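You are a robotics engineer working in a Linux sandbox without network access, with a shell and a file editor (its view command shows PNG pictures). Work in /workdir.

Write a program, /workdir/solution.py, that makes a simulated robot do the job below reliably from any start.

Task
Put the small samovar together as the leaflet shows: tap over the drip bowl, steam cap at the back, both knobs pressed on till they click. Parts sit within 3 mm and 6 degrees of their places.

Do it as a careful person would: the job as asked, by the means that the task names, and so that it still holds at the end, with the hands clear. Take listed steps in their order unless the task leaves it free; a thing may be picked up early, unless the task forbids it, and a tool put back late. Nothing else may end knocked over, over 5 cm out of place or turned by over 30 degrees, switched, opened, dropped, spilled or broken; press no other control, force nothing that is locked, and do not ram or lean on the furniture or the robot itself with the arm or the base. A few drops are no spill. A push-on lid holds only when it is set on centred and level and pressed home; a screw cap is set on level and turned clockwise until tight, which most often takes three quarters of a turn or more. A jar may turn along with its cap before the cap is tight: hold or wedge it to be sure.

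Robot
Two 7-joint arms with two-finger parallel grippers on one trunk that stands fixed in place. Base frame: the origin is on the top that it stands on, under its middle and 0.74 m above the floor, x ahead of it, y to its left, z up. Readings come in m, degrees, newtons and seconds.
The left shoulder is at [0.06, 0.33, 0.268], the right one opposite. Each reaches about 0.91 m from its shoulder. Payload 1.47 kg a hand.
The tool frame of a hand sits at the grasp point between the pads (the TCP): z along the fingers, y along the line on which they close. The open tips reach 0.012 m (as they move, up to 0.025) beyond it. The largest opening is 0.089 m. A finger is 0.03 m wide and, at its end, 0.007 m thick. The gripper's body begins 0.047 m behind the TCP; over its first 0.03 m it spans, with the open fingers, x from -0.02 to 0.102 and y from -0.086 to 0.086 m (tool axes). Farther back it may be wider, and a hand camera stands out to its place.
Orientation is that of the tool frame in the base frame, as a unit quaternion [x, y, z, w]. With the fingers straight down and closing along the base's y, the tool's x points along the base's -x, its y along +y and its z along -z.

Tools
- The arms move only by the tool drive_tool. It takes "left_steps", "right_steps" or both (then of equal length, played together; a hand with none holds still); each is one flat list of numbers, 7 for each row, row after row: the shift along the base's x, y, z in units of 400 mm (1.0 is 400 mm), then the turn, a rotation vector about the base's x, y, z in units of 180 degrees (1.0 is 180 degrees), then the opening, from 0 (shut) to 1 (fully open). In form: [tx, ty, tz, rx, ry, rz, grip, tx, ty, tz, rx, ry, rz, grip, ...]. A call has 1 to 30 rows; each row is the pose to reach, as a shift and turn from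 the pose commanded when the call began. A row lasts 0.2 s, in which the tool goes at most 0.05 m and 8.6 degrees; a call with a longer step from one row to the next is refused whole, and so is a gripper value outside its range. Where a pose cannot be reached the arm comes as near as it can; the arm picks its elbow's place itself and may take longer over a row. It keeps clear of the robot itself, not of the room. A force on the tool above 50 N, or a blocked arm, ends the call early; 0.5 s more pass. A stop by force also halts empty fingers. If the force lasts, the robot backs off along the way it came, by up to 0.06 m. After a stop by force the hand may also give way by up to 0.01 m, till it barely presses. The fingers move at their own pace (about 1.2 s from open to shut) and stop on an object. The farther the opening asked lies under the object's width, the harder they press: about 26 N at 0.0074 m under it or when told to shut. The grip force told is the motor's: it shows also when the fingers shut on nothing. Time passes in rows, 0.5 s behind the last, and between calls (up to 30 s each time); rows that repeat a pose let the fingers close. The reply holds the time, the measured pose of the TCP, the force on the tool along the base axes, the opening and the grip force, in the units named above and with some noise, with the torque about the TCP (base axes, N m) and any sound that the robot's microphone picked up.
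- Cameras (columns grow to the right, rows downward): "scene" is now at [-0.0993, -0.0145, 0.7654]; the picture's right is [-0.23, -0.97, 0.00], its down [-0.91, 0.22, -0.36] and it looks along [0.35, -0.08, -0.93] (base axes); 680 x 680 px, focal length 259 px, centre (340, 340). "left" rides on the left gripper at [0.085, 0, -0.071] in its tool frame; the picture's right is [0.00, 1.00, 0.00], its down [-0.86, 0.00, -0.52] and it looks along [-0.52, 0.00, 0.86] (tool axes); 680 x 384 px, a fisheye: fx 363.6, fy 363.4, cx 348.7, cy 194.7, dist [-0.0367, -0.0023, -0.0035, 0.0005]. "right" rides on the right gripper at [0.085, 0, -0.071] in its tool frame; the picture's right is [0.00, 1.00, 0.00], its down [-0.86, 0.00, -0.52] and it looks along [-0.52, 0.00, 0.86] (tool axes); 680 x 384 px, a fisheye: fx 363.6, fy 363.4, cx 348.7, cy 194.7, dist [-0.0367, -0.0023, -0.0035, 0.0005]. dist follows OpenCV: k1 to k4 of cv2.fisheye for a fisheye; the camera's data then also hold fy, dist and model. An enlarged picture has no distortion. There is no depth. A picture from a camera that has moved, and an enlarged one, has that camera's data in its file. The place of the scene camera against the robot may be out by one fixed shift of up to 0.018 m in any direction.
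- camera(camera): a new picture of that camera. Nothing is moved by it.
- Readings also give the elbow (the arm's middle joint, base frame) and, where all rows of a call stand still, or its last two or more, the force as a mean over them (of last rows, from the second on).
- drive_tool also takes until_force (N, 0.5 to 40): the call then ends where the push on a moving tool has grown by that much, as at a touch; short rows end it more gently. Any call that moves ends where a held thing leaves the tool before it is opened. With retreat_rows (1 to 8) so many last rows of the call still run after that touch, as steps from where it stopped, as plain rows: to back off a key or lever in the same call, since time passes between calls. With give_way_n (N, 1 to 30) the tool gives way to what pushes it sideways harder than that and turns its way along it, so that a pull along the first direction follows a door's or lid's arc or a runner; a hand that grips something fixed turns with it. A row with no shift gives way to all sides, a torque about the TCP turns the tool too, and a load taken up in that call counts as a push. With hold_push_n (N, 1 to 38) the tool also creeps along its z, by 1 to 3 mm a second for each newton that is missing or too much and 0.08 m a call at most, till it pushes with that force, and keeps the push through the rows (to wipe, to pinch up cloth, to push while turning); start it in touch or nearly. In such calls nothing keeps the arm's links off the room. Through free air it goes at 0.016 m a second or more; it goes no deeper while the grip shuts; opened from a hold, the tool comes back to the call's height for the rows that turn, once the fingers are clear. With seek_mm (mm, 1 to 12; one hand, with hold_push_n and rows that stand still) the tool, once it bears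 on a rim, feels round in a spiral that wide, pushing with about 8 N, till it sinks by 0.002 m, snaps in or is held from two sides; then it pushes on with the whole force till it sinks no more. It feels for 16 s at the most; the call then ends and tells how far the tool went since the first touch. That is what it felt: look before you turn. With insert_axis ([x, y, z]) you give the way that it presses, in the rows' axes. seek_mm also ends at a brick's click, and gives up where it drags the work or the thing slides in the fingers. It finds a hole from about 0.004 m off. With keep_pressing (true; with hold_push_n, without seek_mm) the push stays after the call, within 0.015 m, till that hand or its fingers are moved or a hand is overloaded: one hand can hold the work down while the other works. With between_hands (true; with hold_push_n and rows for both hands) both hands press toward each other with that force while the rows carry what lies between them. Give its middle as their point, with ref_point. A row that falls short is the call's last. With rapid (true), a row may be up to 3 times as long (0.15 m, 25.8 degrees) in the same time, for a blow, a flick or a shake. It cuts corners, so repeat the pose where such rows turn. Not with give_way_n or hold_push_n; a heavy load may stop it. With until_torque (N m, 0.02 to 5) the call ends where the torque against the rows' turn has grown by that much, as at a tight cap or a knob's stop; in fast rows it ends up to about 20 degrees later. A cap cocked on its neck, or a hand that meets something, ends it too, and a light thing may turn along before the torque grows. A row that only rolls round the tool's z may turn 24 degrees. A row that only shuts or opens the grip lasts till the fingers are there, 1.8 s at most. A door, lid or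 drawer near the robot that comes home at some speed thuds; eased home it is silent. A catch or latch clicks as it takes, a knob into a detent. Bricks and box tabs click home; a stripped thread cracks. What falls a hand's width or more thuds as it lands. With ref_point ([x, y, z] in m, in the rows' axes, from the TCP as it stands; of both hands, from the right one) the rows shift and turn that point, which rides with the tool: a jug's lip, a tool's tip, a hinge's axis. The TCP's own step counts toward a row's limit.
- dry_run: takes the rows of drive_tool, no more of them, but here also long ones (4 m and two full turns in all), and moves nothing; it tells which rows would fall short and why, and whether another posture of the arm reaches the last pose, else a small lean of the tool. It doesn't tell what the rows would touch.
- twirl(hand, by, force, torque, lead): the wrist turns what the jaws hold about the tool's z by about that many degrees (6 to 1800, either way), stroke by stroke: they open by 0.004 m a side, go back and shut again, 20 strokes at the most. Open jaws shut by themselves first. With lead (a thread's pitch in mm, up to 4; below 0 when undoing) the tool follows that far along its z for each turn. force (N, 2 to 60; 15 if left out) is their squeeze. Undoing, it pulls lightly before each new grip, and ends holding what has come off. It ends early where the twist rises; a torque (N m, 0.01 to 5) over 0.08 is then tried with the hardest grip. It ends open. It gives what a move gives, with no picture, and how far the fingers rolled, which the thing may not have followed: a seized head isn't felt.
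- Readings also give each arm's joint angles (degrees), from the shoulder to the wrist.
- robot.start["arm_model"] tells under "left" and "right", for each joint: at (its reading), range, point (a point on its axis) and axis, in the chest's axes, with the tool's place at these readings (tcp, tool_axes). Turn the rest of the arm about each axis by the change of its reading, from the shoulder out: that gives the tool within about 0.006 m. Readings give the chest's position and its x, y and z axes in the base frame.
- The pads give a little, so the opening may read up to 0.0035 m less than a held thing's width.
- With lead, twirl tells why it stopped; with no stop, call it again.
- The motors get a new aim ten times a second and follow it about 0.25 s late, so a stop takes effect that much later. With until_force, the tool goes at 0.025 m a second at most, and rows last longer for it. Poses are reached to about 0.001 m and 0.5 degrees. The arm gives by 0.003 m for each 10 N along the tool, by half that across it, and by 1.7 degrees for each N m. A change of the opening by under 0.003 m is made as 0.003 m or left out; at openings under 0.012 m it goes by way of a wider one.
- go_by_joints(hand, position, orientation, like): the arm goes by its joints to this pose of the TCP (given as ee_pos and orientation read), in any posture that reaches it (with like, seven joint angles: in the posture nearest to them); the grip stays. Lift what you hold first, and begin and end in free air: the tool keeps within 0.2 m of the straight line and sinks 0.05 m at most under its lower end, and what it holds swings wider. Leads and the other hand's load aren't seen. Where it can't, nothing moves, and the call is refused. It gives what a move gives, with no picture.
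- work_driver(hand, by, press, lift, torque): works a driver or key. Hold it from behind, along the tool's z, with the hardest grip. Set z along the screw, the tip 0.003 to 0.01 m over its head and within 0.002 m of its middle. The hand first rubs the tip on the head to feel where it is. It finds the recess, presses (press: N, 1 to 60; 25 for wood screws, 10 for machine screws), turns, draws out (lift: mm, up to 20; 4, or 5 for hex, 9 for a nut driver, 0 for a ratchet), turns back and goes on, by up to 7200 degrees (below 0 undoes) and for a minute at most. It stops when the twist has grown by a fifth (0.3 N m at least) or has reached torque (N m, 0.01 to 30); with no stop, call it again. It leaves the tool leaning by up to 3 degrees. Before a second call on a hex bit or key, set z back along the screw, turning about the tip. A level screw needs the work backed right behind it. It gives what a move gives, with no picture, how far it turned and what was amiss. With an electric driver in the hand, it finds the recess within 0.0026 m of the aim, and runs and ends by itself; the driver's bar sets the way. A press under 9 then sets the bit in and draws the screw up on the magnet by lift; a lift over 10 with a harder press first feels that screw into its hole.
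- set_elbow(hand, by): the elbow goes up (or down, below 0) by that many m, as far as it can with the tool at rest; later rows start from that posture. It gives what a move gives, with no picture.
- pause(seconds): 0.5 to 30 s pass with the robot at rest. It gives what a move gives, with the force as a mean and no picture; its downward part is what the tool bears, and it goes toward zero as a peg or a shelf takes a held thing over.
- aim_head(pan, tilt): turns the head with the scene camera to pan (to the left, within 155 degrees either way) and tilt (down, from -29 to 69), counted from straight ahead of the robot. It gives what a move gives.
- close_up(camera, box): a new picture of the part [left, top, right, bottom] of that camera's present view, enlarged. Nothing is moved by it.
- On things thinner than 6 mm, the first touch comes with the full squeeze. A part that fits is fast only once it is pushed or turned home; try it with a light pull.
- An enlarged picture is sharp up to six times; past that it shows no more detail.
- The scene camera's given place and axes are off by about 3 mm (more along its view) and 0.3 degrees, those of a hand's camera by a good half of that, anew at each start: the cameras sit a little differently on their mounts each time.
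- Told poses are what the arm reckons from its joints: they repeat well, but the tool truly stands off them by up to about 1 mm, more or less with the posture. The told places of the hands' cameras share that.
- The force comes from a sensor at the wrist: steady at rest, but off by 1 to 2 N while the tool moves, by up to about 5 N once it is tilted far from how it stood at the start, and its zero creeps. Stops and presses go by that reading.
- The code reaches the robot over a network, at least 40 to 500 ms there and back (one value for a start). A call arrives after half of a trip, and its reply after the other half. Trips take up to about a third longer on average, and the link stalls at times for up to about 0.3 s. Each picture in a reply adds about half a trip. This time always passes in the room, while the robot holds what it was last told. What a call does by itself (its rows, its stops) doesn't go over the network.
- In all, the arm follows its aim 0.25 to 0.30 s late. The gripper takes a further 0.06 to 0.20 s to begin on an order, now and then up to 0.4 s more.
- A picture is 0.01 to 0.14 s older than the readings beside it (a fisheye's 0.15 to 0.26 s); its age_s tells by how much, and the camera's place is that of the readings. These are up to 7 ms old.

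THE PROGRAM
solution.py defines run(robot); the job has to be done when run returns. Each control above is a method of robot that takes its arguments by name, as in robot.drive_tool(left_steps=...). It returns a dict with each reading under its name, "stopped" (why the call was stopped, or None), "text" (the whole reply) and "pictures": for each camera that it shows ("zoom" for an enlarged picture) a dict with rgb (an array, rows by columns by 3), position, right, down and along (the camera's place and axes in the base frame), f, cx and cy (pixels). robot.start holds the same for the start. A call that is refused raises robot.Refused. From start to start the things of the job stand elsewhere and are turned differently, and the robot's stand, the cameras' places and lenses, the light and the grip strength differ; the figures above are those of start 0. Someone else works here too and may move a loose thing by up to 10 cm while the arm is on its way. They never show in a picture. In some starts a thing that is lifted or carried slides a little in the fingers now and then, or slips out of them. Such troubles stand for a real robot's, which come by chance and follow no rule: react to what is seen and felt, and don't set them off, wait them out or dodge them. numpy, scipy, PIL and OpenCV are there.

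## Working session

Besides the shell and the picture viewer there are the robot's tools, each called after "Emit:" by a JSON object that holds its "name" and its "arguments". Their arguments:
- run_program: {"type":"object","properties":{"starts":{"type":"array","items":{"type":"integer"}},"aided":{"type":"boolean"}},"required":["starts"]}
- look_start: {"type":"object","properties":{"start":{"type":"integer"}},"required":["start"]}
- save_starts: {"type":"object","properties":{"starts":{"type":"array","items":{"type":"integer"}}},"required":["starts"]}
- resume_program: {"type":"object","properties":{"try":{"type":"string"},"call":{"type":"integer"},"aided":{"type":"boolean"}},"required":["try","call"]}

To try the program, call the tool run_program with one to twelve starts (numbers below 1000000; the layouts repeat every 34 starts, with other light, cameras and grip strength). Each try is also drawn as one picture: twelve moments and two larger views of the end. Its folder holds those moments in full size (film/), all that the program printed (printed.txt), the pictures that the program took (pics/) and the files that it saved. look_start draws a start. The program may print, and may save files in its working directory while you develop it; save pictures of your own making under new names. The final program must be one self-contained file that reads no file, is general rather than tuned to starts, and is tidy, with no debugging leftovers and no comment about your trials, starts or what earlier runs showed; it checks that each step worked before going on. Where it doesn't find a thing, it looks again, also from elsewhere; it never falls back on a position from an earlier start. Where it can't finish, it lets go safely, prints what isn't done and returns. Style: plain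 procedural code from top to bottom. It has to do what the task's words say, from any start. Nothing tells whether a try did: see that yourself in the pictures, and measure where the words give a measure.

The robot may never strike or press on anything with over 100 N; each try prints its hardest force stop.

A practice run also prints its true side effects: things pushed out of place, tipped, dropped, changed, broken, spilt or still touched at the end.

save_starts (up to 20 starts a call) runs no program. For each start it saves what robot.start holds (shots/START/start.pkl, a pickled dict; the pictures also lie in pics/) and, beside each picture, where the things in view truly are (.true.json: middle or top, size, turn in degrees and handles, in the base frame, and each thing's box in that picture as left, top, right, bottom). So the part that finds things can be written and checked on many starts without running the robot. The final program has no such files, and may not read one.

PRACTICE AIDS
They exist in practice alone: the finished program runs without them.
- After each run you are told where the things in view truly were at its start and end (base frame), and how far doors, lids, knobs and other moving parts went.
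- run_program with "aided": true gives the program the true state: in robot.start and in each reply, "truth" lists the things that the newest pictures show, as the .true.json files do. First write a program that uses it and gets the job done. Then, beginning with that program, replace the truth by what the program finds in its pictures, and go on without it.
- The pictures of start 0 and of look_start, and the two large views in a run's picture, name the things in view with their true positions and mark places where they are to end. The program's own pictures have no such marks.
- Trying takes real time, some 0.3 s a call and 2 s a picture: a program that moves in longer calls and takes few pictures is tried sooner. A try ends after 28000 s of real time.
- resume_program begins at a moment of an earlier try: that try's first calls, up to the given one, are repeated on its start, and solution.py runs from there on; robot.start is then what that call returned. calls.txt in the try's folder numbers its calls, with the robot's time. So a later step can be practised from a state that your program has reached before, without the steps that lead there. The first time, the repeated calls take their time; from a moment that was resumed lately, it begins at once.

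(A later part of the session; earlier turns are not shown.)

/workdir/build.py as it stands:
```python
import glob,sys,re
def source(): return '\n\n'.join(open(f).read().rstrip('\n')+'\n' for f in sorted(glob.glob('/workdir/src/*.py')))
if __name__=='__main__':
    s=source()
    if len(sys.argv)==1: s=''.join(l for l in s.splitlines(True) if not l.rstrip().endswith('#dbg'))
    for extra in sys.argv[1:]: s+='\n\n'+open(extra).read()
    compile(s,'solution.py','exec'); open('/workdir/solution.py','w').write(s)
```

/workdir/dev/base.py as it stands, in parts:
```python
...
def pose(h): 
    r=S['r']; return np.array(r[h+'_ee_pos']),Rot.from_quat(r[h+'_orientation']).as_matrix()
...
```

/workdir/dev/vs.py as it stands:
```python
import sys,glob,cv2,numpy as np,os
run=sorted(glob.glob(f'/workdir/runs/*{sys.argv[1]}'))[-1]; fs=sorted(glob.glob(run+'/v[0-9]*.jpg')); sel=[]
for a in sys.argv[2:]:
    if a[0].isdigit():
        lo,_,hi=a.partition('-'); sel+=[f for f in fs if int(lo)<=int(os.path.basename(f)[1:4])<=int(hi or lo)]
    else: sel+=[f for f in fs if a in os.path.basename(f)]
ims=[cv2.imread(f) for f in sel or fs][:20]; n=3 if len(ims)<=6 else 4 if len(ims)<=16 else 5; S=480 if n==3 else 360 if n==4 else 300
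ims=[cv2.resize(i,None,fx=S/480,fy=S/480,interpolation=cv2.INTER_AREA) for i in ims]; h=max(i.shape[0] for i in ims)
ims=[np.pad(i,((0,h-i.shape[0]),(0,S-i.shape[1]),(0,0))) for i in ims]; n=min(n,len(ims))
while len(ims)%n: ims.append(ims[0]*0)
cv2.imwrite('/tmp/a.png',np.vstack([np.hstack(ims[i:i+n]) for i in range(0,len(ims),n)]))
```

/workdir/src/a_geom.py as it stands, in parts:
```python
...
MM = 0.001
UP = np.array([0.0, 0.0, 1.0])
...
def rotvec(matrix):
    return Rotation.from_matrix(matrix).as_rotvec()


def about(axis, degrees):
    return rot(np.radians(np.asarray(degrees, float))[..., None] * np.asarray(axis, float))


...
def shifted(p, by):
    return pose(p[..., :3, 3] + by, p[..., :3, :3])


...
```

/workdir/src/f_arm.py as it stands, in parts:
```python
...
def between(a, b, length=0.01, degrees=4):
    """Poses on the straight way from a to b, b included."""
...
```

```bash
cd /workdir && cat dev/x_small.py; cat runs/014_start2/log.txt runs/014_start2/printed.txt | cut -c1-170 | head -70; tail -32 runs/013_start2/log.txt | cut -c1-170; sed -n '285,300p' runs/013_start2/calls.txt | cut -c1-200
```

```text
def run(robot):
    begin(robot); h='right'; park('left')
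    go_to(h,[pose([.39,-.11,.28],about(UP,90)@DOWN)]); base=tool_now(h); cmd=np.zeros(3); out=[]
    def step(d,n=1,rest=1,tag='',**o):
        nonlocal cmd
        d=np.array(d)*MM; rows=[[*(d*(k+1)/n/.4),0,0,0,1] for k in range(n)]; rows+=[rows[-1]]*rest
        STATE['reply']=robot.drive_tool(right_steps=np.ravel(rows).tolist(),**o); cmd=cmd+d; now=tool_now(h)
        log(tag,cmd*1000,'res',(now[:3,3]-base[:3,3]-cmd)*1000,np.degrees(rotvec(now[:3,:3]@base[:3,:3].T)),' '.join(f'{v:.1f}' for v in joints_now(h)))
    step([0,0,0])
    for a in range(2):
        for s in (1,1,1,1,-1,-1,-1,-1,-1,-1,1,1): step(np.eye(3)[a]*s*.4,tag='xy'[a])
    for i in range(3): step([0,0,-10],7,0,'down')
    for i in range(3): step([0,0,-10],7,0,'downF',until_force=6)
    step([0,0,0],1,3,'rest'); step([0,0,60],5,1,'up')
    for i in range(8): step([0,0,-3],2,0,'d3')
    log(STATE['reply']['text'])
0 path left 3 [-67 -28 -10.00 121 -4.00 86 5.00]
12 path right 4 [33 -16.00 0.00 125 0.00 71 -56]
25  [0.00 0.00 0.00] res [0.00 0.00 0.00] [0.00 0.00 0.00] 30.6 -15.7 2.8 124.6 0.6 71.0 -56.7
27 x [0.40 0.00 0.00] res [-0.40 0.00 0.00] [0.00 0.00 0.00] 30.7 -15.7 2.8 124.6 0.6 71.0 -56.7
28 x [0.80 0.00 0.00] res [-0.80 0.00 0.00] [0.00 0.00 0.00] 30.6 -15.7 2.8 124.6 0.6 71.0 -56.7
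30 x [1.20 0.00 0.00] res [-0.20 -0.50 0.00] [0.00 0.00 0.00] 30.6 -15.6 2.7 124.5 0.6 70.9 -56.8
31 x [1.60 0.00 0.00] res [-0.70 -0.50 0.00] [0.00 0.00 0.00] 30.6 -15.6 2.7 124.5 0.6 70.9 -56.8
32 x [1.20 0.00 0.00] res [-0.30 -0.50 0.00] [0.00 0.00 0.00] 30.6 -15.6 2.7 124.5 0.6 70.9 -56.8
34 x [0.80 0.00 0.00] res [0.10 -0.50 0.00] [0.00 0.00 0.00] 30.6 -15.6 2.7 124.5 0.6 70.9 -56.8
35 x [0.40 0.00 0.00] res [-0.50 -0.10 -0.10] [0.00 0.00 0.00] 30.6 -15.7 2.8 124.6 0.6 71.0 -56.7
37 x [0.00 0.00 0.00] res [-0.00 -0.10 0.00] [0.00 0.00 0.00] 30.6 -15.7 2.8 124.6 0.6 71.0 -56.7
38 x [-0.40 0.00 0.00] res [0.40 -0.10 0.00] [0.00 0.00 0.00] 30.6 -15.7 2.8 124.6 0.6 71.0 -56.7
40 x [-0.80 0.00 0.00] res [-0.20 0.00 -0.10] [0.00 0.00 0.00] 30.7 -15.8 2.8 124.7 0.6 71.0 -56.6
41 x [-0.40 0.00 0.00] res [-0.50 0.00 -0.10] [0.00 0.00 0.00] 30.7 -15.8 2.8 124.7 0.6 71.0 -56.6
42 x [0.00 0.00 0.00] res [0.10 -0.30 0.00] [0.00 0.00 0.00] 30.6 -15.7 2.8 124.6 0.6 70.9 -56.7
44 y [0.00 0.40 0.00] res [-0.10 -0.60 -0.10] [0.00 0.00 0.00] 30.6 -15.7 2.8 124.6 0.6 70.9 -56.7
45 y [0.00 0.80 0.00] res [-0.00 -1.00 -0.10] [0.00 0.00 0.00] 30.6 -15.7 2.8 124.6 0.6 70.9 -56.7
47 y [0.00 1.20 0.00] res [0.30 -0.10 0.00] [0.00 0.00 0.00] 30.7 -15.5 2.9 124.5 0.6 70.9 -56.6
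48 y [0.00 1.60 0.00] res [0.30 -0.60 0.00] [0.00 0.00 0.00] 30.7 -15.6 2.8 124.5 0.6 70.9 -56.6
50 y [0.00 1.20 0.00] res [0.30 -0.20 0.00] [0.00 0.00 0.00] 30.7 -15.6 2.8 124.5 0.6 70.9 -56.6
51 y [0.00 0.80 0.00] res [0.30 0.20 0.00] [0.00 0.00 0.00] 30.7 -15.6 2.8 124.5 0.6 70.9 -56.6
52 y [0.00 0.40 0.00] res [-0.10 -0.60 -0.20] [0.00 0.00 0.00] 30.6 -15.7 2.8 124.6 0.6 70.9 -56.7
54 y [0.00 0.00 0.00] res [-0.10 -0.10 -0.20] [0.00 0.00 0.00] 30.6 -15.7 2.8 124.6 0.6 70.9 -56.7
55 y [0.00 -0.40 0.00] res [-0.20 -0.70 0.70] [0.00 0.00 0.00] 30.6 -15.9 2.7 124.6 0.6 71.1 -56.8
56 y [0.00 -0.80 0.00] res [-0.20 -0.30 0.70] [0.00 0.00 0.00] 30.6 -15.9 2.7 124.6 0.6 71.1 -56.8
58 y [0.00 -0.40 0.00] res [-0.20 -0.70 0.70] [0.00 0.00 0.00] 30.6 -15.9 2.7 124.6 0.6 71.1 -56.8
59 y [0.00 0.00 0.00] res [-0.10 0.10 1.00] [0.00 0.00 0.00] 30.6 -15.7 2.8 124.5 0.6 71.1 -56.7
62 down [0.00 0.00 -10.00] res [0.10 0.20 0.80] [0.00 0.00 0.00] 30.6 -15.4 2.8 125.9 0.6 69.4 -56.7
64 down [0.00 0.00 -20] res [-0.30 -0.60 0.30] [0.00 0.00 0.00] 30.6 -15.3 2.9 127.4 0.6 67.7 -56.7
67 down [0.00 0.00 -30] res [-0.10 -0.40 0.30] [0.00 0.00 0.00] 30.6 -14.9 2.9 128.7 0.6 66.0 -56.7
69 downF [0.00 0.00 -40] res [-0.50 -0.30 0.00] [0.00 0.00 0.00] 30.6 -14.4 3.0 130.0 0.6 64.3 -56.7
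71 downF [0.00 0.00 -50] res [-0.10 -0.20 0.50] [0.00 0.00 0.00] 30.5 -13.9 3.0 131.2 0.6 62.6 -56.7
74 downF [0.00 0.00 -60] res [-0.20 -0.40 0.20] [0.00 0.00 0.00] 30.5 -13.4 3.0 132.4 0.6 60.9 -56.6
76 rest [0.00 0.00 -60] res [-0.20 -0.30 0.50] [0.00 0.00 0.00] 30.5 -13.4 3.0 132.4 0.6 60.9 -56.7
78 up [0.00 0.00 -0.00] res [-0.50 -0.20 0.40] [0.00 0.00 0.00] 30.4 -15.8 3.0 124.6 0.7 71.0 -56.8
79 d3 [0.00 0.00 -3.00] res [-0.40 -0.50 -0.10] [0.00 0.00 0.00] 30.4 -15.7 3.1 125.1 0.7 70.5 -56.8
81 d3 [0.00 0.00 -6.00] res [-0.50 -0.40 0.10] [0.00 0.00 0.00] 30.4 -15.7 3.1 125.5 0.7 70.0 -56.8
82 d3 [0.00 0.00 -9.00] res [-0.60 -0.10 0.50] [0.00 0.00 0.00] 30.4 -15.6 3.1 125.9 0.7 69.6 -56.8
84 d3 [0.00 0.00 -12.00] res [-0.40 -0.10 0.30] [0.00 0.00 0.00] 30.3 -15.5 3.1 126.3 0.7 69.0 -56.7
85 d3 [0.00 0.00 -15.00] res [-0.30 0.10 0.00] [0.00 0.00 0.00] 30.3 -15.4 3.1 126.7 0.7 68.5 -56.7
86 d3 [0.00 0.00 -18.00] res [-0.20 -0.00 0.00] [0.00 0.00 0.00] 30.3 -15.2 3.1 127.1 0.7 68.0 -56.7
88 d3 [0.00 0.00 -21] res [-0.10 -0.10 0.00] [0.00 0.00 0.00] 30.3 -15.1 3.1 127.5 0.7 67.5 -56.7
89 d3 [0.00 0.00 -24] res [-0.10 -0.10 0.20] [0.00 0.00 0.00] 30.3 -15.0 3.2 127.9 0.7 67.0 -56.7
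89 clock: 89.2
left_ee_pos: [0.12, 0.6596, 0.3602]
left_orientation: [0.766, 0.643, 0.0, -0.001]
left_force: [0.1, 0.0, -0.1]
left_wrist_torque: [0.0, 0.02, 0.01]
left_width: 0.0889
left_gripper_force: 0.0
left_joint angles: [-67.0, -27.8, -9.3, 121.1, -4.4, 86.3, 5.1]
left_elbow: [0.0168, 0.25, 0.5512]
right_ee_pos: [0.3903, -0.1099, 0.2561]
right_orientation: [0.708, 0.706, 0.001, 0.002]
right_force: [0.0, 0.0, 0.0]
right_wrist_torque: [0.0, 0.0, 0.0]
right_width: 0.0889
right_gripper_force: 0.1
right_joint angles: [30.3, -15.0, 3.2, 127.9, 0.7, 67.0, -56.7]
right_elbow: [0.0371, -0.3401, 0.565]
right joints allow a turn about the tool's z of: [240.0, -120.0]
chest position: [0.0001, -0.0, 0.268]
chest axes: [[1.0, 0.0, 0.0], [0.0, 1.0, 0.0], [0.0, 0.0, 1.0]]
head pan, tilt: [-14.2, 59.4]
490   settle [-0.15 -0.69 0.61] [-0.33 0.35 -0.20]
492   settle [-0.35 0.31 -0.29] [-0.05 -0.20 -0.20]
495 at grasp [-0.62 0.16 0.49] 0.43
497 gripped 26.20 26.80 [0.00 -0.20 0.40]
499 path right 4 [32 -12.00 2.00 137 0.00 55 -60]
518   settle [0.17 -0.61 -0.59] [-0.17 0.05 0.33]
520   settle [0.27 0.49 0.51] [-0.17 0.05 0.33]
521   settle [-0.93 -0.11 -0.89] [0.24 -0.02 -0.32]
521 held 0.85 [0.38 -0.12 -0.50] [0.05 0.18 -1.99]
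521 target 0.64 [-0.23 0.18 0.15]
524   settle [0.14 -0.45 0.15] [-0.26 -0.13 -0.06]
525   settle [0.44 0.45 0.45] [0.47 0.12 -0.14]
526   settle [0.24 -0.25 0.45] [-0.26 -0.29 0.43]
526 held 0.87 [0.12 0.08 -0.26] [0.02 -0.34 -0.50]
526 target 0.62 [0.27 0.05 0.07]
529   settle [-0.01 0.27 -0.45] [0.12 0.15 -0.26]
530   settle [0.09 0.27 -0.35] [0.12 0.15 -0.26]
532   settle [-0.11 -0.83 0.45] [-0.12 -0.42 0.31]
532 held 0.86 [0.27 -0.45 -0.15] [0.10 -0.06 -0.45]
532 target 0.63 [-0.29 0.16 0.02]
534   settle [0.34 0.34 0.18] [0.06 0.26 0.08]
535   settle [0.34 0.34 0.18] [-0.10 0.26 0.08]
537   settle [-1.06 0.24 -0.62] [-0.10 -0.23 -0.00]
537 held 0.85 [-0.12 0.45 -0.31] [-0.12 -0.14 -0.12]
537 target 0.67 [0.23 -0.00 0.07]
539   settle [0.44 0.18 0.62] [-0.10 0.15 -0.46]
540   settle [0.14 -0.82 -0.58] [0.30 0.07 0.02]
542   settle [0.24 0.18 0.12] [-0.34 -0.42 0.02]
542 force over [0.10 -0.20 0.10]
546 inserted stopped in row 18  [1.01 2.64 6.02] [0.20 -0.80 1.80] 
546 TROUBLE the plug didn't go in
548 path right 4 [-79 -27 -1.00 121 -0.00 86 1.00]
285 528.7 s drive_tool
286 530.1 s drive_tool
287 531.5 s drive_tool
288 532.0 s close_up
289 533.9 s drive_tool
290 535.3 s drive_tool
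291 536.7 s drive_tool
292 537.2 s close_up
293 539.1 s drive_tool
294 540.5 s drive_tool
295 541.9 s drive_tool
296 546.5 s drive_tool
297 548.2 s drive_tool
298 550.3 s go_by_joints
299 552.4 s go_by_joints
300 555.3 s go_by_joints
```

```bash
cd /workdir && cat > dev/x_peek.py <<'EOF'
def run(robot):
    r=robot.start; print(r['text'][:1500])
    p=robot.close_up(camera='right',box=[230,60,470,330])['pictures']['zoom']
    cv2.imwrite('peek.jpg',p['rgb'][:,:,::-1])
    for f in (8,12,16):
        r=robot.drive_tool(right_steps=sum([[0,0,-0.001*k/.4,0,0,0,0] for k in range(1,9)],[]),until_force=f)
        print(f,r['stopped'],r['right_ee_pos'],r['right_force'],r['right_wrist_torque'],r['right_width'])
    p=robot.close_up(camera='right',box=[230,60,470,330])['pictures']['zoom']
    cv2.imwrite('peek2.jpg',p['rgb'][:,:,::-1])
    r=robot.drive_tool(right_steps=[0,0,0,0,0,0,.4]*3)
    r=robot.drive_tool(right_steps=[0,0,0.05,0,0,0,.4,0,0,0.1,0,0,0,.4])
    p=robot.close_up(camera='right',box=[230,60,470,330])['pictures']['zoom']
    cv2.imwrite('peek3.jpg',p['rgb'][:,:,::-1])
EOF
python build.py dev/x_dbg.py dev/x_peek.py; python dev/vs.py 013_start2 over_plug pick_plug
```

```text
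(no output)
```

View /tmp/a.png

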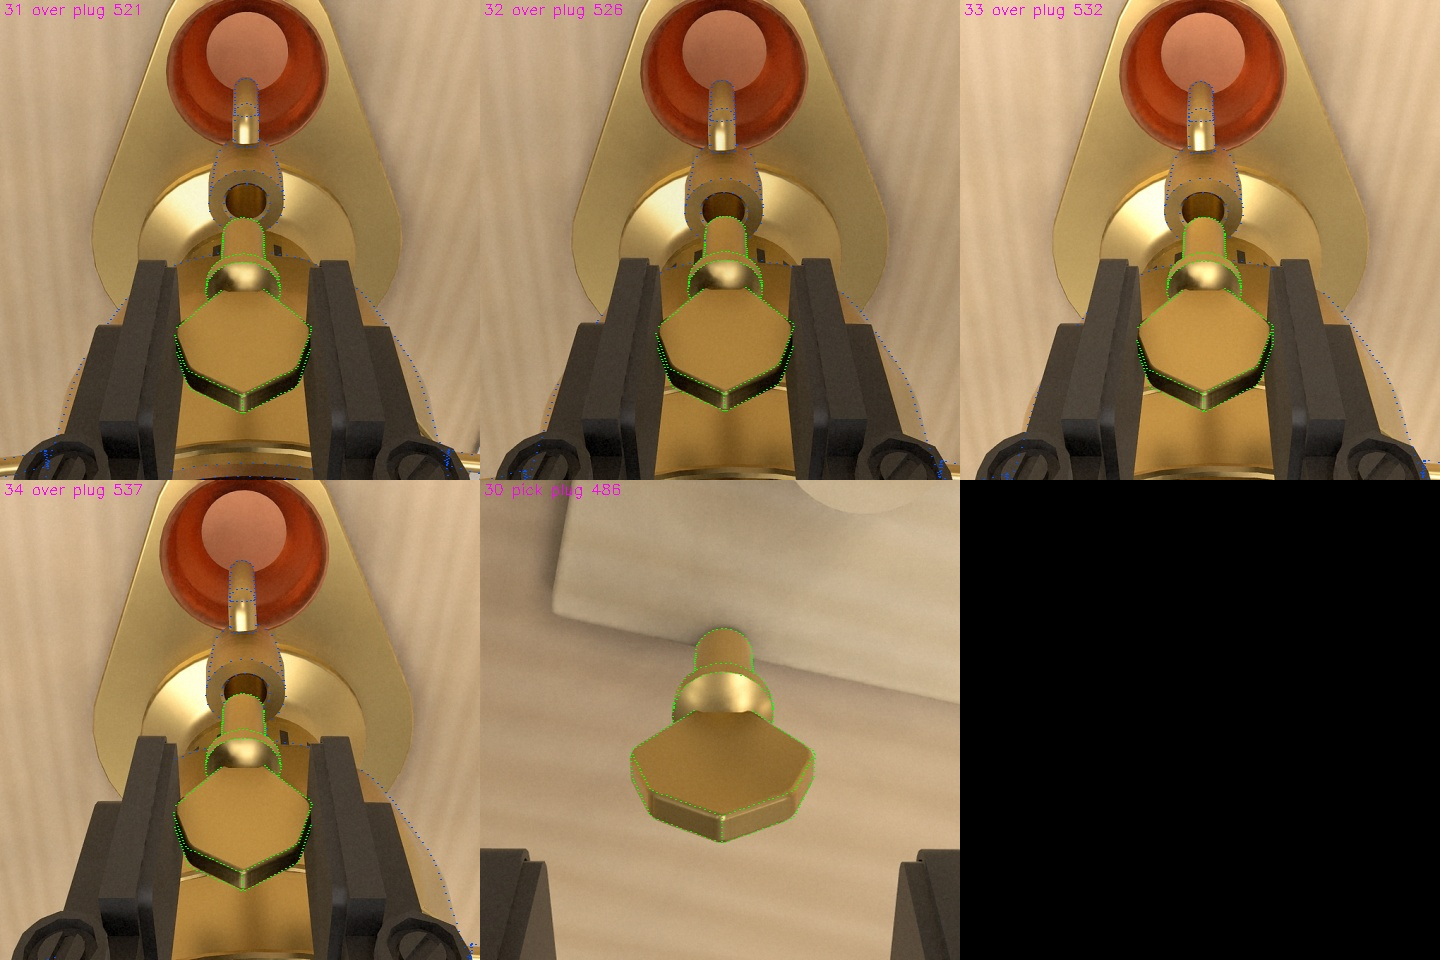

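Emit:
{"name": "resume_program", "arguments": {"try": "013_start2", "call": 296}}

```text
start 2: the program ran to its end; ended at 557 s after 8 calls; force stops 0; side effects: none; picture: runs/015_start2/film.png
truly, at the start (base frame, m): samovar foot middle [0.388, -0.168, 0.03], turned -177.0 degrees; samovar tank middle [0.382, 0.233, 0.089], turned 86.0 degrees; drip bowl middle [0.229, 0.204, 0.024], turned -125.0 degrees; fire grate middle [0.225, -0.024, 0.026], turned -143.0 degrees; tap plug middle [0.505, -0.642, 0.036], turned 101.0 degrees; samovar cover middle [0.419, -0.396, 0.022], turned 80.0 degrees; steam cap middle [0.228, -0.541, 0.021], turned -62.0 degrees; samovar crown middle [0.394, -0.521, 0.029], turned 48.0 degrees; flue damper middle [0.224, -0.614, 0.029], turned -57.0 degrees; cover knob middle [0.29, -0.455, 0.018], turned 79.0 degrees; cover knob middle [0.289, -0.527, 0.018], turned 55.0 degrees; samovar leaflet middle [0.628, -0.215, 0.133], turned -90.0 degrees; samovar tank board middle [0.34, 0.111, 0.011], turned -83.0 degrees; samovar parts board middle [0.361, -0.537, 0.015], turned -92.0 degrees
truly, at the end (base frame, m): samovar foot middle [0.388, -0.168, 0.03], turned -177.0 degrees; samovar tank middle [0.389, -0.174, 0.128], turned -179.0 degrees; drip bowl middle [0.384, -0.101, 0.022], turned 29.0 degrees; fire grate middle [0.391, -0.198, 0.053], turned -125.0 degrees; tap plug middle [0.387, -0.12, 0.122], turned 2.0 degrees; samovar cover middle [0.419, -0.396, 0.022], turned 80.0 degrees; samovar crown middle [0.394, -0.521, 0.029], turned 48.0 degrees; cover knob middle [0.29, -0.455, 0.018], turned 79.0 degrees; cover knob middle [0.289, -0.527, 0.018], turned 55.0 degrees; samovar leaflet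 middle [0.628, -0.215, 0.133], turned -90.0 degrees; samovar tank board middle [0.34, 0.111, 0.011], turned -83.0 degrees
clock: 542.8
left_ee_pos: [0.12, 0.6604, 0.36]
left_orientation: [0.767, 0.642, 0.0, -0.001]
left_force: [0.1, 0.1, 0.0]
left_wrist_torque: [-0.01, 0.02, 0.01]
left_width: 0.0476
left_gripper_force: 0.1
left_joint angles: [-72.4, -27.4, -5.3, 121.1, -2.6, 86.1, 2.9]
left_elbow: [0.0289, 0.2469, 0.552]
right_ee_pos: [0.3852, -0.1124, 0.1442]
right_orientation: [0.704, 0.71, 0.006, -0.004]
right_force: [0.1, 1.0, 3.4]
right_wrist_torque: [0.09, -0.04, 0.0]
right_width: 0.0262
right_gripper_force: 28.1
right_joint angles: [31.6, -8.5, 1.9, 141.2, 1.2, 46.8, -57.8]
right_elbow: [0.0659, -0.324, 0.566]
right joints allow a turn about the tool's z of: [240.0, -120.0]
chest position: [0.0001, -0.0, 0.268]
chest axes: [[1.0, 0.0, 0.0], [0.0, 1.0, 0.0], [0.0, 0.0, 1.0]]
head pan, tilt: [-14.2, 59.4]
stopped in row 17 (right hand): the force on the tool changed by as much as was asked; the commanded pose now lies on the row's line, as far along as the tool got
8 stopped in row 8 (right hand): the force on the tool changed by as much as was asked; the commanded pose now lies on the row's line, as far along as the tool got [0.387, -0.1115, 0.1433] [0.2, 0.5, 2.3] [0.06, -0.04, 0.01] 0.0262
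12 None [0.3876, -0.109, 0.1413] [-0.9, 2.2, 10.5] [-0.21, 0.01, 0.07] 0.0262
16 None [0.3898, -0.1051, 0.138] [-0.8, 7.7, 17.5] [-0.36, -0.1, 0.1] 0.0262
```

```bash
cd /workdir/runs/015_start2 && ls . pics film | head -50 && python -c "
import cv2,numpy as np
ims=[cv2.resize(cv2.imread(f),(533,600)) for f in ('peek.jpg','peek2.jpg','peek3.jpg')]
cv2.imwrite('/tmp/a.png',np.hstack(ims))"
```

```text
.:
calls.txt
film
film.png
peek.jpg
peek2.jpg
peek3.jpg
pics
printed.txt
solution.py

film:
00_0s.png
01_23s.png
02_47s.png
03_68s.png
04_123s.png
05_155s.png
06_195s.png
07_249s.png
08_318s.png
09_373s.png
10_462s.png
11_557s.png

pics:
339_zoom.json
339_zoom.png
343_zoom.json
343_zoom.png
346_zoom.json
346_zoom.png
```

View /tmp/a.png

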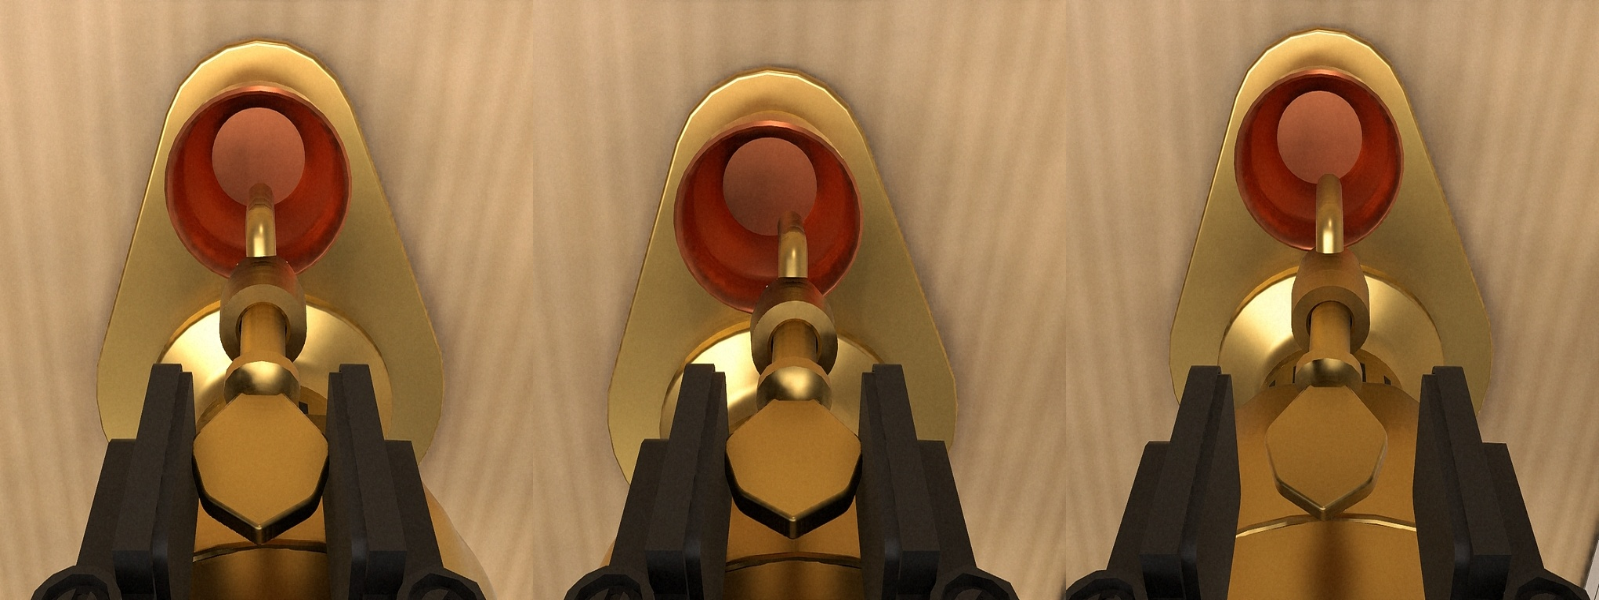

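```bash
cd /workdir && cat > dev/x_peek.py <<'EOF'
def run(robot):
    r=robot.start
    for k in range(9):
        p=robot.close_up(camera='right',box=[290,150,410,270])['pictures']['zoom']
        cv2.imwrite(f'peek{k}.jpg',p['rgb'][:,:,::-1])
        print(k,r['right_ee_pos'],r['right_force'],r['right_wrist_torque'])
        r=robot.drive_tool(right_steps=[0,0,-0.001/.4,0,0,0,0]+[0,0,-0.002/.4,0,0,0,0]*4)
EOF
python build.py dev/x_dbg.py dev/x_peek.py; grep -n "seat tank\|parent\|plan plug\|inserted" runs/013_start2/log.txt | cut -c1-200
```

```text
41:206 inserted stopped in row 24  [0.47 0.20 0.46] [-0.30 -0.40 0.70] 
42:224 parent foot 0.76 [0.13 0.38 0.77]
75:318 inserted stopped in row 10  [-0.17 0.19 0.68] [-0.30 -0.40 1.00] 
76:335 parent foot 0.79 [-0.06 0.28 -0.46]
110:431 inserted stopped in row 21  [-0.27 -0.36 -0.30] [0.30 -0.80 -3.90] 
111:462 parent foot 0.97 [0.10 -0.56 -0.35]
112:462 seat tank 0.89 0.68 -0.54 0.21 0.66
114:478 plan plug right 0.74 True 0.27 0.05 [0.39 -0.11 0.14]
146:546 inserted stopped in row 18  [1.01 2.64 6.02] [0.20 -0.80 1.80] 
```

Emit:
{"name": "resume_program", "arguments": {"try": "013_start2", "call": 295}}

```text
start 2: the program ran to its end; ended at 563 s after 18 calls; force stops 0; side effects: sam key is still touched; picture: runs/016_start2/film.png
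truly, at the start (base frame, m): samovar foot middle [0.388, -0.168, 0.03], turned -177.0 degrees; samovar tank middle [0.382, 0.233, 0.089], turned 86.0 degrees; drip bowl middle [0.229, 0.204, 0.024], turned -125.0 degrees; fire grate middle [0.225, -0.024, 0.026], turned -143.0 degrees; tap plug middle [0.505, -0.642, 0.036], turned 101.0 degrees; samovar cover middle [0.419, -0.396, 0.022], turned 80.0 degrees; steam cap middle [0.228, -0.541, 0.021], turned -62.0 degrees; samovar crown middle [0.394, -0.521, 0.029], turned 48.0 degrees; flue damper middle [0.224, -0.614, 0.029], turned -57.0 degrees; cover knob middle [0.29, -0.455, 0.018], turned 79.0 degrees; cover knob middle [0.289, -0.527, 0.018], turned 55.0 degrees; samovar leaflet middle [0.628, -0.215, 0.133], turned -90.0 degrees; samovar tank board middle [0.34, 0.111, 0.011], turned -83.0 degrees; samovar parts board middle [0.361, -0.537, 0.015], turned -92.0 degrees
truly, at the end (base frame, m): samovar foot middle [0.388, -0.168, 0.03], turned -177.0 degrees; samovar tank middle [0.39, -0.165, 0.129], turned -177.0 degrees; drip bowl middle [0.384, -0.101, 0.022], turned 29.0 degrees; fire grate middle [0.391, -0.198, 0.053], turned -125.0 degrees; tap plug middle [0.386, -0.111, 0.117], turned 0.0 degrees; samovar cover middle [0.419, -0.396, 0.022], turned 80.0 degrees; samovar crown middle [0.394, -0.521, 0.029], turned 48.0 degrees; cover knob middle [0.29, -0.455, 0.018], turned 79.0 degrees; cover knob middle [0.289, -0.527, 0.018], turned 55.0 degrees; samovar leaflet middle [0.628, -0.215, 0.133], turned -90.0 degrees; samovar tank board middle [0.34, 0.111, 0.011], turned -83.0 degrees; samovar parts board middle [0.361, -0.537, 0.015], turned -92.0 degrees
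0 [0.3847, -0.1138, 0.1612] [-0.1, -0.3, -0.1] [0.03, -0.04, 0.02]
1 [0.3847, -0.114, 0.1588] [-0.1, -0.3, 0.1] [0.02, -0.04, 0.01]
2 [0.3848, -0.1138, 0.1573] [-0.1, -0.2, 0.2] [0.02, -0.04, 0.01]
3 [0.3849, -0.1139, 0.156] [0.5, 0.1, 1.6] [0.05, -0.05, 0.0]
4 [0.3851, -0.1136, 0.1547] [0.0, 0.0, 3.2] [0.03, -0.03, 0.01]
5 [0.3851, -0.1131, 0.1525] [-0.4, 0.9, 3.7] [0.03, -0.06, 0.0]
6 [0.3852, -0.1125, 0.1512] [-0.2, 2.0, 4.4] [0.1, -0.02, 0.01]
7 [0.3854, -0.1124, 0.1493] [-0.2, 2.2, 4.5] [0.18, -0.05, 0.01]
8 [0.3854, -0.1127, 0.1475] [0.1, 2.6, 4.6] [0.17, -0.04, 0.01]
```

```bash
cd /workdir/runs/016_start2 && python -c "
import cv2,numpy as np
ims=[cv2.resize(cv2.imread(f'peek{k}.jpg'),(400,400)) for k in range(8)]
cv2.imwrite('/tmp/a.png',np.vstack([np.hstack(ims[:4]),np.hstack(ims[4:])]))"
```

```text
(no output)
```

View /tmp/a.png

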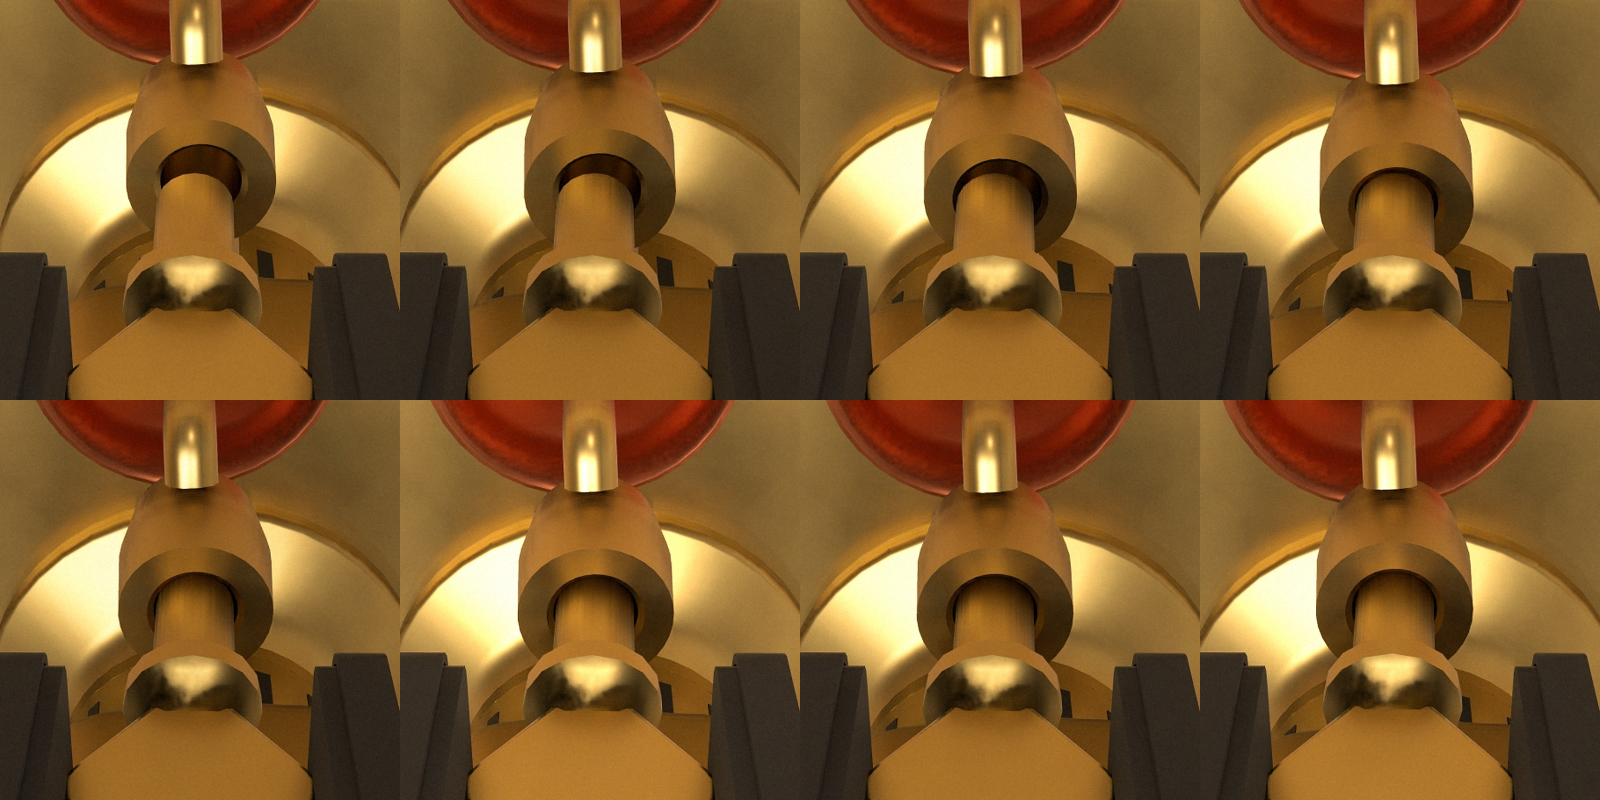

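```bash
cd /workdir && cat > dev/x_peek.py <<'EOF'
def run(robot):
    r=robot.start; at=np.zeros(3)
    def go(p):
        nonlocal at
        d=(np.array(p)-at)*MM/.4; at=np.array(p,float)
        return robot.drive_tool(right_steps=[*d,0,0,0,0]*3)
    for dy in (3.0,2.2,1.4,0.6,-0.2,-1.0):
        go([0,dy,3]); s=''
        for z in (-3,-4.2,-5.4,-6.6,-8,-11,-14,-17,-20,-22,-23.2,-24.4,-25.6,-27):
            r=go([0,dy,z]); s+=f" {r['right_ee_pos'][2]*1000:.1f}:{r['right_force'][2]}"
            if r['right_force'][2]>1.2: break
        print(dy,r['right_ee_pos'],r['right_force'],s)
        go([0,dy,3])
EOF
python build.py dev/x_dbg.py dev/x_peek.py
```

```text
(no output)
```

Emit:
{"name": "resume_program", "arguments": {"try": "013_start2", "call": 295}}

```text
start 2: the program ran to its end; ended at 587 s after 30 calls; force stops 0; side effects: sam key is still touched; picture: runs/017_start2/film.png
truly, at the start (base frame, m): samovar foot middle [0.388, -0.168, 0.03], turned -177.0 degrees; samovar tank middle [0.382, 0.233, 0.089], turned 86.0 degrees; drip bowl middle [0.229, 0.204, 0.024], turned -125.0 degrees; fire grate middle [0.225, -0.024, 0.026], turned -143.0 degrees; tap plug middle [0.505, -0.642, 0.036], turned 101.0 degrees; samovar cover middle [0.419, -0.396, 0.022], turned 80.0 degrees; steam cap middle [0.228, -0.541, 0.021], turned -62.0 degrees; samovar crown middle [0.394, -0.521, 0.029], turned 48.0 degrees; flue damper middle [0.224, -0.614, 0.029], turned -57.0 degrees; cover knob middle [0.29, -0.455, 0.018], turned 79.0 degrees; cover knob middle [0.289, -0.527, 0.018], turned 55.0 degrees; samovar leaflet middle [0.628, -0.215, 0.133], turned -90.0 degrees; samovar tank board middle [0.34, 0.111, 0.011], turned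 -83.0 degrees; samovar parts board middle [0.361, -0.537, 0.015], turned -92.0 degrees
truly, at the end (base frame, m): samovar foot middle [0.388, -0.168, 0.03], turned -177.0 degrees; samovar tank middle [0.388, -0.174, 0.128], turned -176.0 degrees; drip bowl middle [0.384, -0.101, 0.022], turned 29.0 degrees; tap plug middle [0.385, -0.115, 0.135], turned 0.0 degrees; samovar cover middle [0.419, -0.396, 0.022], turned 80.0 degrees; samovar crown middle [0.394, -0.521, 0.029], turned 48.0 degrees; cover knob middle [0.29, -0.455, 0.018], turned 79.0 degrees; cover knob middle [0.289, -0.527, 0.018], turned 55.0 degrees; samovar leaflet middle [0.628, -0.215, 0.133], turned -90.0 degrees; samovar tank board middle [0.34, 0.111, 0.011], turned -83.0 degrees
3.0 [0.3846, -0.1107, 0.1579] [-0.1, -0.2, 2.7]  158.0:0.4 157.9:2.7
2.2 [0.3848, -0.1123, 0.1566] [0.5, -1.2, 2.1]  158.4:0.0 157.3:-0.1 156.6:2.1
1.4 [0.385, -0.1126, 0.1562] [0.8, -0.8, 1.6]  157.8:0.0 156.7:0.1 156.2:1.6
0.6 [0.3845, -0.1131, 0.1556] [-0.1, -0.4, 2.4]  158.3:-0.1 157.0:0.0 155.9:0.2 155.6:2.4
-0.2 [0.3844, -0.1141, 0.1559] [-0.8, 0.3, 1.3]  157.9:-0.1 156.7:0.0 155.9:1.3
-1.0 [0.3843, -0.1149, 0.1565] [-0.9, 0.5, 2.2]  158.5:0.0 157.5:-0.2 156.5:2.2
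```

```bash
cd /workdir && sed -i 's/for dy in (3.0,2.2,1.4,0.6,-0.2,-1.0):/for dy in (2.0,1.3,0.6,-0.6,-1.3,-2.0):/; s/go(\[0,dy,/go([dy,0.3,/g' dev/x_peek.py && cat dev/x_peek.py | tail -8 && python build.py dev/x_dbg.py dev/x_peek.py
```

```text
        return robot.drive_tool(right_steps=[*d,0,0,0,0]*3)
    for dy in (2.0,1.3,0.6,-0.6,-1.3,-2.0):
        go([dy,0.3,3]); s=''
        for z in (-3,-4.2,-5.4,-6.6,-8,-11,-14,-17,-20,-22,-23.2,-24.4,-25.6,-27):
            r=go([dy,0.3,z]); s+=f" {r['right_ee_pos'][2]*1000:.1f}:{r['right_force'][2]}"
            if r['right_force'][2]>1.2: break
        print(dy,r['right_ee_pos'],r['right_force'],s)
        go([dy,0.3,3])
```

Emit:
{"name": "resume_program", "arguments": {"try": "013_start2", "call": 295}}

```text
start 2: the program ran to its end; ended at 592 s after 33 calls; force stops 0; side effects: sam key is still touched; picture: runs/018_start2/film.png
truly, at the start (base frame, m): samovar foot middle [0.388, -0.168, 0.03], turned -177.0 degrees; samovar tank middle [0.382, 0.233, 0.089], turned 86.0 degrees; drip bowl middle [0.229, 0.204, 0.024], turned -125.0 degrees; fire grate middle [0.225, -0.024, 0.026], turned -143.0 degrees; tap plug middle [0.505, -0.642, 0.036], turned 101.0 degrees; samovar cover middle [0.419, -0.396, 0.022], turned 80.0 degrees; steam cap middle [0.228, -0.541, 0.021], turned -62.0 degrees; samovar crown middle [0.394, -0.521, 0.029], turned 48.0 degrees; flue damper middle [0.224, -0.614, 0.029], turned -57.0 degrees; cover knob middle [0.29, -0.455, 0.018], turned 79.0 degrees; cover knob middle [0.289, -0.527, 0.018], turned 55.0 degrees; samovar leaflet middle [0.628, -0.215, 0.133], turned -90.0 degrees; samovar tank board middle [0.34, 0.111, 0.011], turned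 -83.0 degrees; samovar parts board middle [0.361, -0.537, 0.015], turned -92.0 degrees
truly, at the end (base frame, m): samovar foot middle [0.388, -0.168, 0.03], turned -177.0 degrees; samovar tank middle [0.388, -0.174, 0.128], turned -176.0 degrees; drip bowl middle [0.384, -0.101, 0.022], turned 29.0 degrees; tap plug middle [0.383, -0.114, 0.135], turned 0.0 degrees; samovar cover middle [0.419, -0.396, 0.022], turned 80.0 degrees; samovar crown middle [0.394, -0.521, 0.029], turned 48.0 degrees; cover knob middle [0.29, -0.455, 0.018], turned 79.0 degrees; cover knob middle [0.289, -0.527, 0.018], turned 55.0 degrees; samovar leaflet middle [0.628, -0.215, 0.133], turned -90.0 degrees; samovar tank board middle [0.34, 0.111, 0.011], turned -83.0 degrees
2.0 [0.3863, -0.1136, 0.1562] [-0.4, 0.5, 1.3]  157.6:0.0 156.5:0.1 156.2:1.3
1.3 [0.3861, -0.1138, 0.156] [-0.8, -0.1, 2.9]  158.0:0.0 156.8:0.2 156.1:0.8 156.0:2.9
0.6 [0.3852, -0.1135, 0.1557] [-0.5, -0.4, 2.7]  157.8:0.0 156.7:0.0 155.9:0.0 155.7:2.7
-0.6 [0.3844, -0.1136, 0.1551] [0.0, -0.7, 2.4]  158.3:-0.1 157.2:-0.1 156.3:1.1 155.1:2.4
-1.3 [0.3834, -0.1135, 0.1564] [0.0, -1.3, 1.8]  157.9:0.1 156.8:0.1 156.4:1.8
-2.0 [0.3826, -0.1136, 0.1564] [0.5, -0.9, 1.9]  157.9:0.0 156.8:0.2 156.4:1.9
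```

```bash
cd /workdir && ls pics | head -30; ls runs/002_start1 runs/002_start1/pics runs/003_start0 runs/003_start0/pics runs/004_start0 | head -90; ls /tmp/*.png
```

```text
runs/002_start1:
pics

runs/002_start1/pics:
000_scene.png

runs/003_start0:
calls.txt
film.png
pics
printed.txt
solution.py

runs/003_start0/pics:
001_zoom.png
003_zoom.png
004_zoom.png

runs/004_start0:
calls.txt
film.png
printed.txt
solution.py
/tmp/a.png
/tmp/b.png
```

```bash
cd /workdir && ls runs/005_start16 runs/006_start16 runs/005_start16/pics runs/006_start16/pics | head -60; python -c "
import cv2,glob
for f in glob.glob('runs/003_start0/pics/*.png'): print(f,cv2.imread(f).shape)
import numpy as np
ims=[cv2.resize(cv2.imread(f),(500,400)) for f in sorted(glob.glob('runs/003_start0/pics/*.png'))]
cv2.imwrite('/tmp/a.png',np.hstack(ims))"
```

```text
runs/005_start16:
calls.txt
cover_knob2_0.pkl
cover_knob2_1.pkl
cover_knob2_2.pkl
cover_knob_0.pkl
cover_knob_1.pkl
cover_knob_2.pkl
film.png
flue_damper_0.pkl
flue_damper_1.pkl
flue_damper_2.pkl
printed.txt
samovar_cover_0.pkl
samovar_cover_1.pkl
samovar_cover_2.pkl
samovar_crown_0.pkl
samovar_crown_1.pkl
samovar_crown_2.pkl
solution.py
steam_cap_0.pkl
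steam_cap_1.pkl
steam_cap_2.pkl
tap_plug_0.pkl
tap_plug_1.pkl
tap_plug_2.pkl

runs/006_start16:
calls.txt
drip_bowl_0.pkl
drip_bowl_1.pkl
film.png
fire_grate_0.pkl
fire_grate_1.pkl
printed.txt
samovar_foot_0.pkl
samovar_foot_1.pkl
samovar_footneck_0.pkl
samovar_footneck_1.pkl
samovar_footneck_2.pkl
samovar_footring_0.pkl
samovar_footring_1.pkl
samovar_tank_0.pkl
samovar_tank_1.pkl
samovar_tank_2.pkl
solution.py
runs/003_start0/pics/004_zoom.png (680, 680, 3)
runs/003_start0/pics/001_zoom.png (680, 680, 3)
runs/003_start0/pics/003_zoom.png (680, 680, 3)ls: cannot access 'runs/005_start16/pics': No such file or directory
ls: cannot access 'runs/006_start16/pics': No such file or directory
```

View /tmp/a.png

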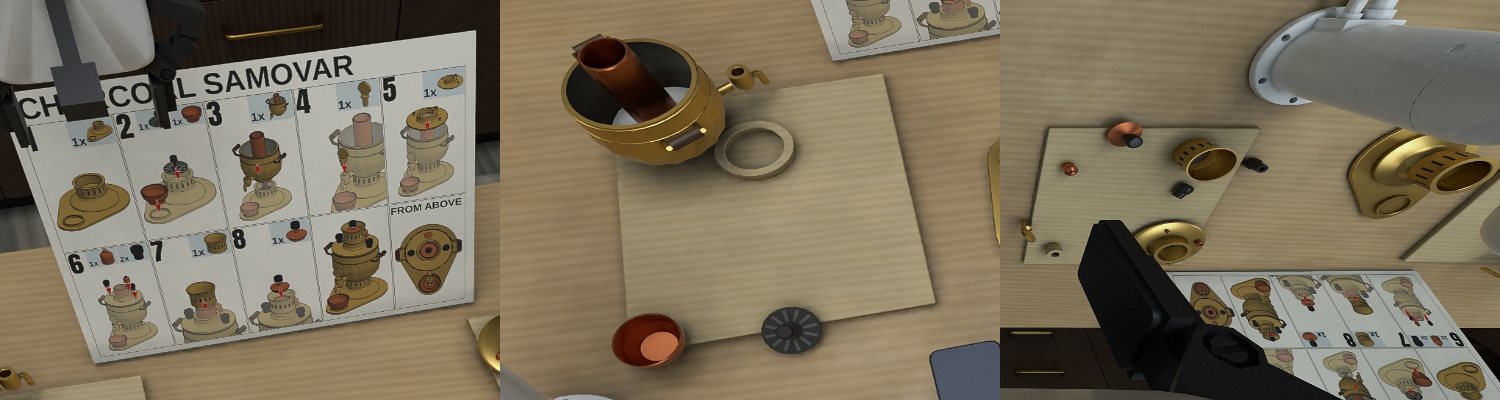

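```bash
cd /workdir && cat > dev/x_peek.py <<'EOF'
def run(robot):
    r=robot.start; T0=pose(r['right_ee_pos'],Rotation.from_quat(r['right_orientation']).as_matrix()); at=T0
    def go(G):
        nonlocal at
        rows=list(between(at,G,0.01,6))+[G]*2
        st=[[*((p[:3,3]-at[:3,3])/.4),*(rotvec(p[:3,:3]@at[:3,:3].T)/np.pi),0] for p in rows]; at=G
        return robot.drive_tool(right_steps=np.ravel(st).tolist())
    for a in (-30,-15,15,30):
        B=pose(T0[:3,3]+[0,.0003,0],about(UP,a)@T0[:3,:3]); go(shifted(B,.003*UP)); s=''
        for z in (-4.2,-5.4,-6.6,-8,-11,-14):
            r=go(shifted(B,z*MM*UP)); s+=f" {r['right_ee_pos'][2]*1000:.1f}:{r['right_force'][2]}"
            if r['right_force'][2]>1.5: break
        print(a,r['right_force'],s); go(shifted(B,.003*UP))
    B=shifted(T0,[0,.0003,0]); go(shifted(B,.003*UP)); piv=np.array([.388,-.166,.06])
    def P(t,d): return pose(piv,about([1,0,0],-t))@pose(-piv)@shifted(B,-d*MM*UP)
    for t,d in [(0,6.5),(2,6.5),(4,6.5),(6,6.5),(8,6.5),(10,6.5)]+[(10,d) for d in np.arange(8,36,1.5)]:
        r=go(P(t,d)); now=pose(r['right_ee_pos']); loc=(pose(piv,about([1,0,0],t))@pose(-piv)@now)[:3,3]-B[:3,3]
        print(t,d,(loc*1000).round(1),(about([1,0,0],t)@r['right_force']).round(1),[l for l in r['text'].split('\n') if 'lick' in l])
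        if d in (6.5,14,20,26): cv2.imwrite(f'peek{t}_{d}.jpg',robot.close_up(camera='right',box=[270,110,430,270])['pictures']['zoom']['rgb'][:,:,::-1])
        if r['right_force'][2]>24: break
    go(P(0,d-5))
    robot.drive_tool(right_steps=[0,0,0,0,0,0,.4]*3)
    robot.drive_tool(right_steps=[0,0,0.05,0,0,0,.4,0,0,0.1,0,0,0,.4])
EOF
python build.py dev/x_dbg.py dev/x_peek.py
```

```text
(no output)
```

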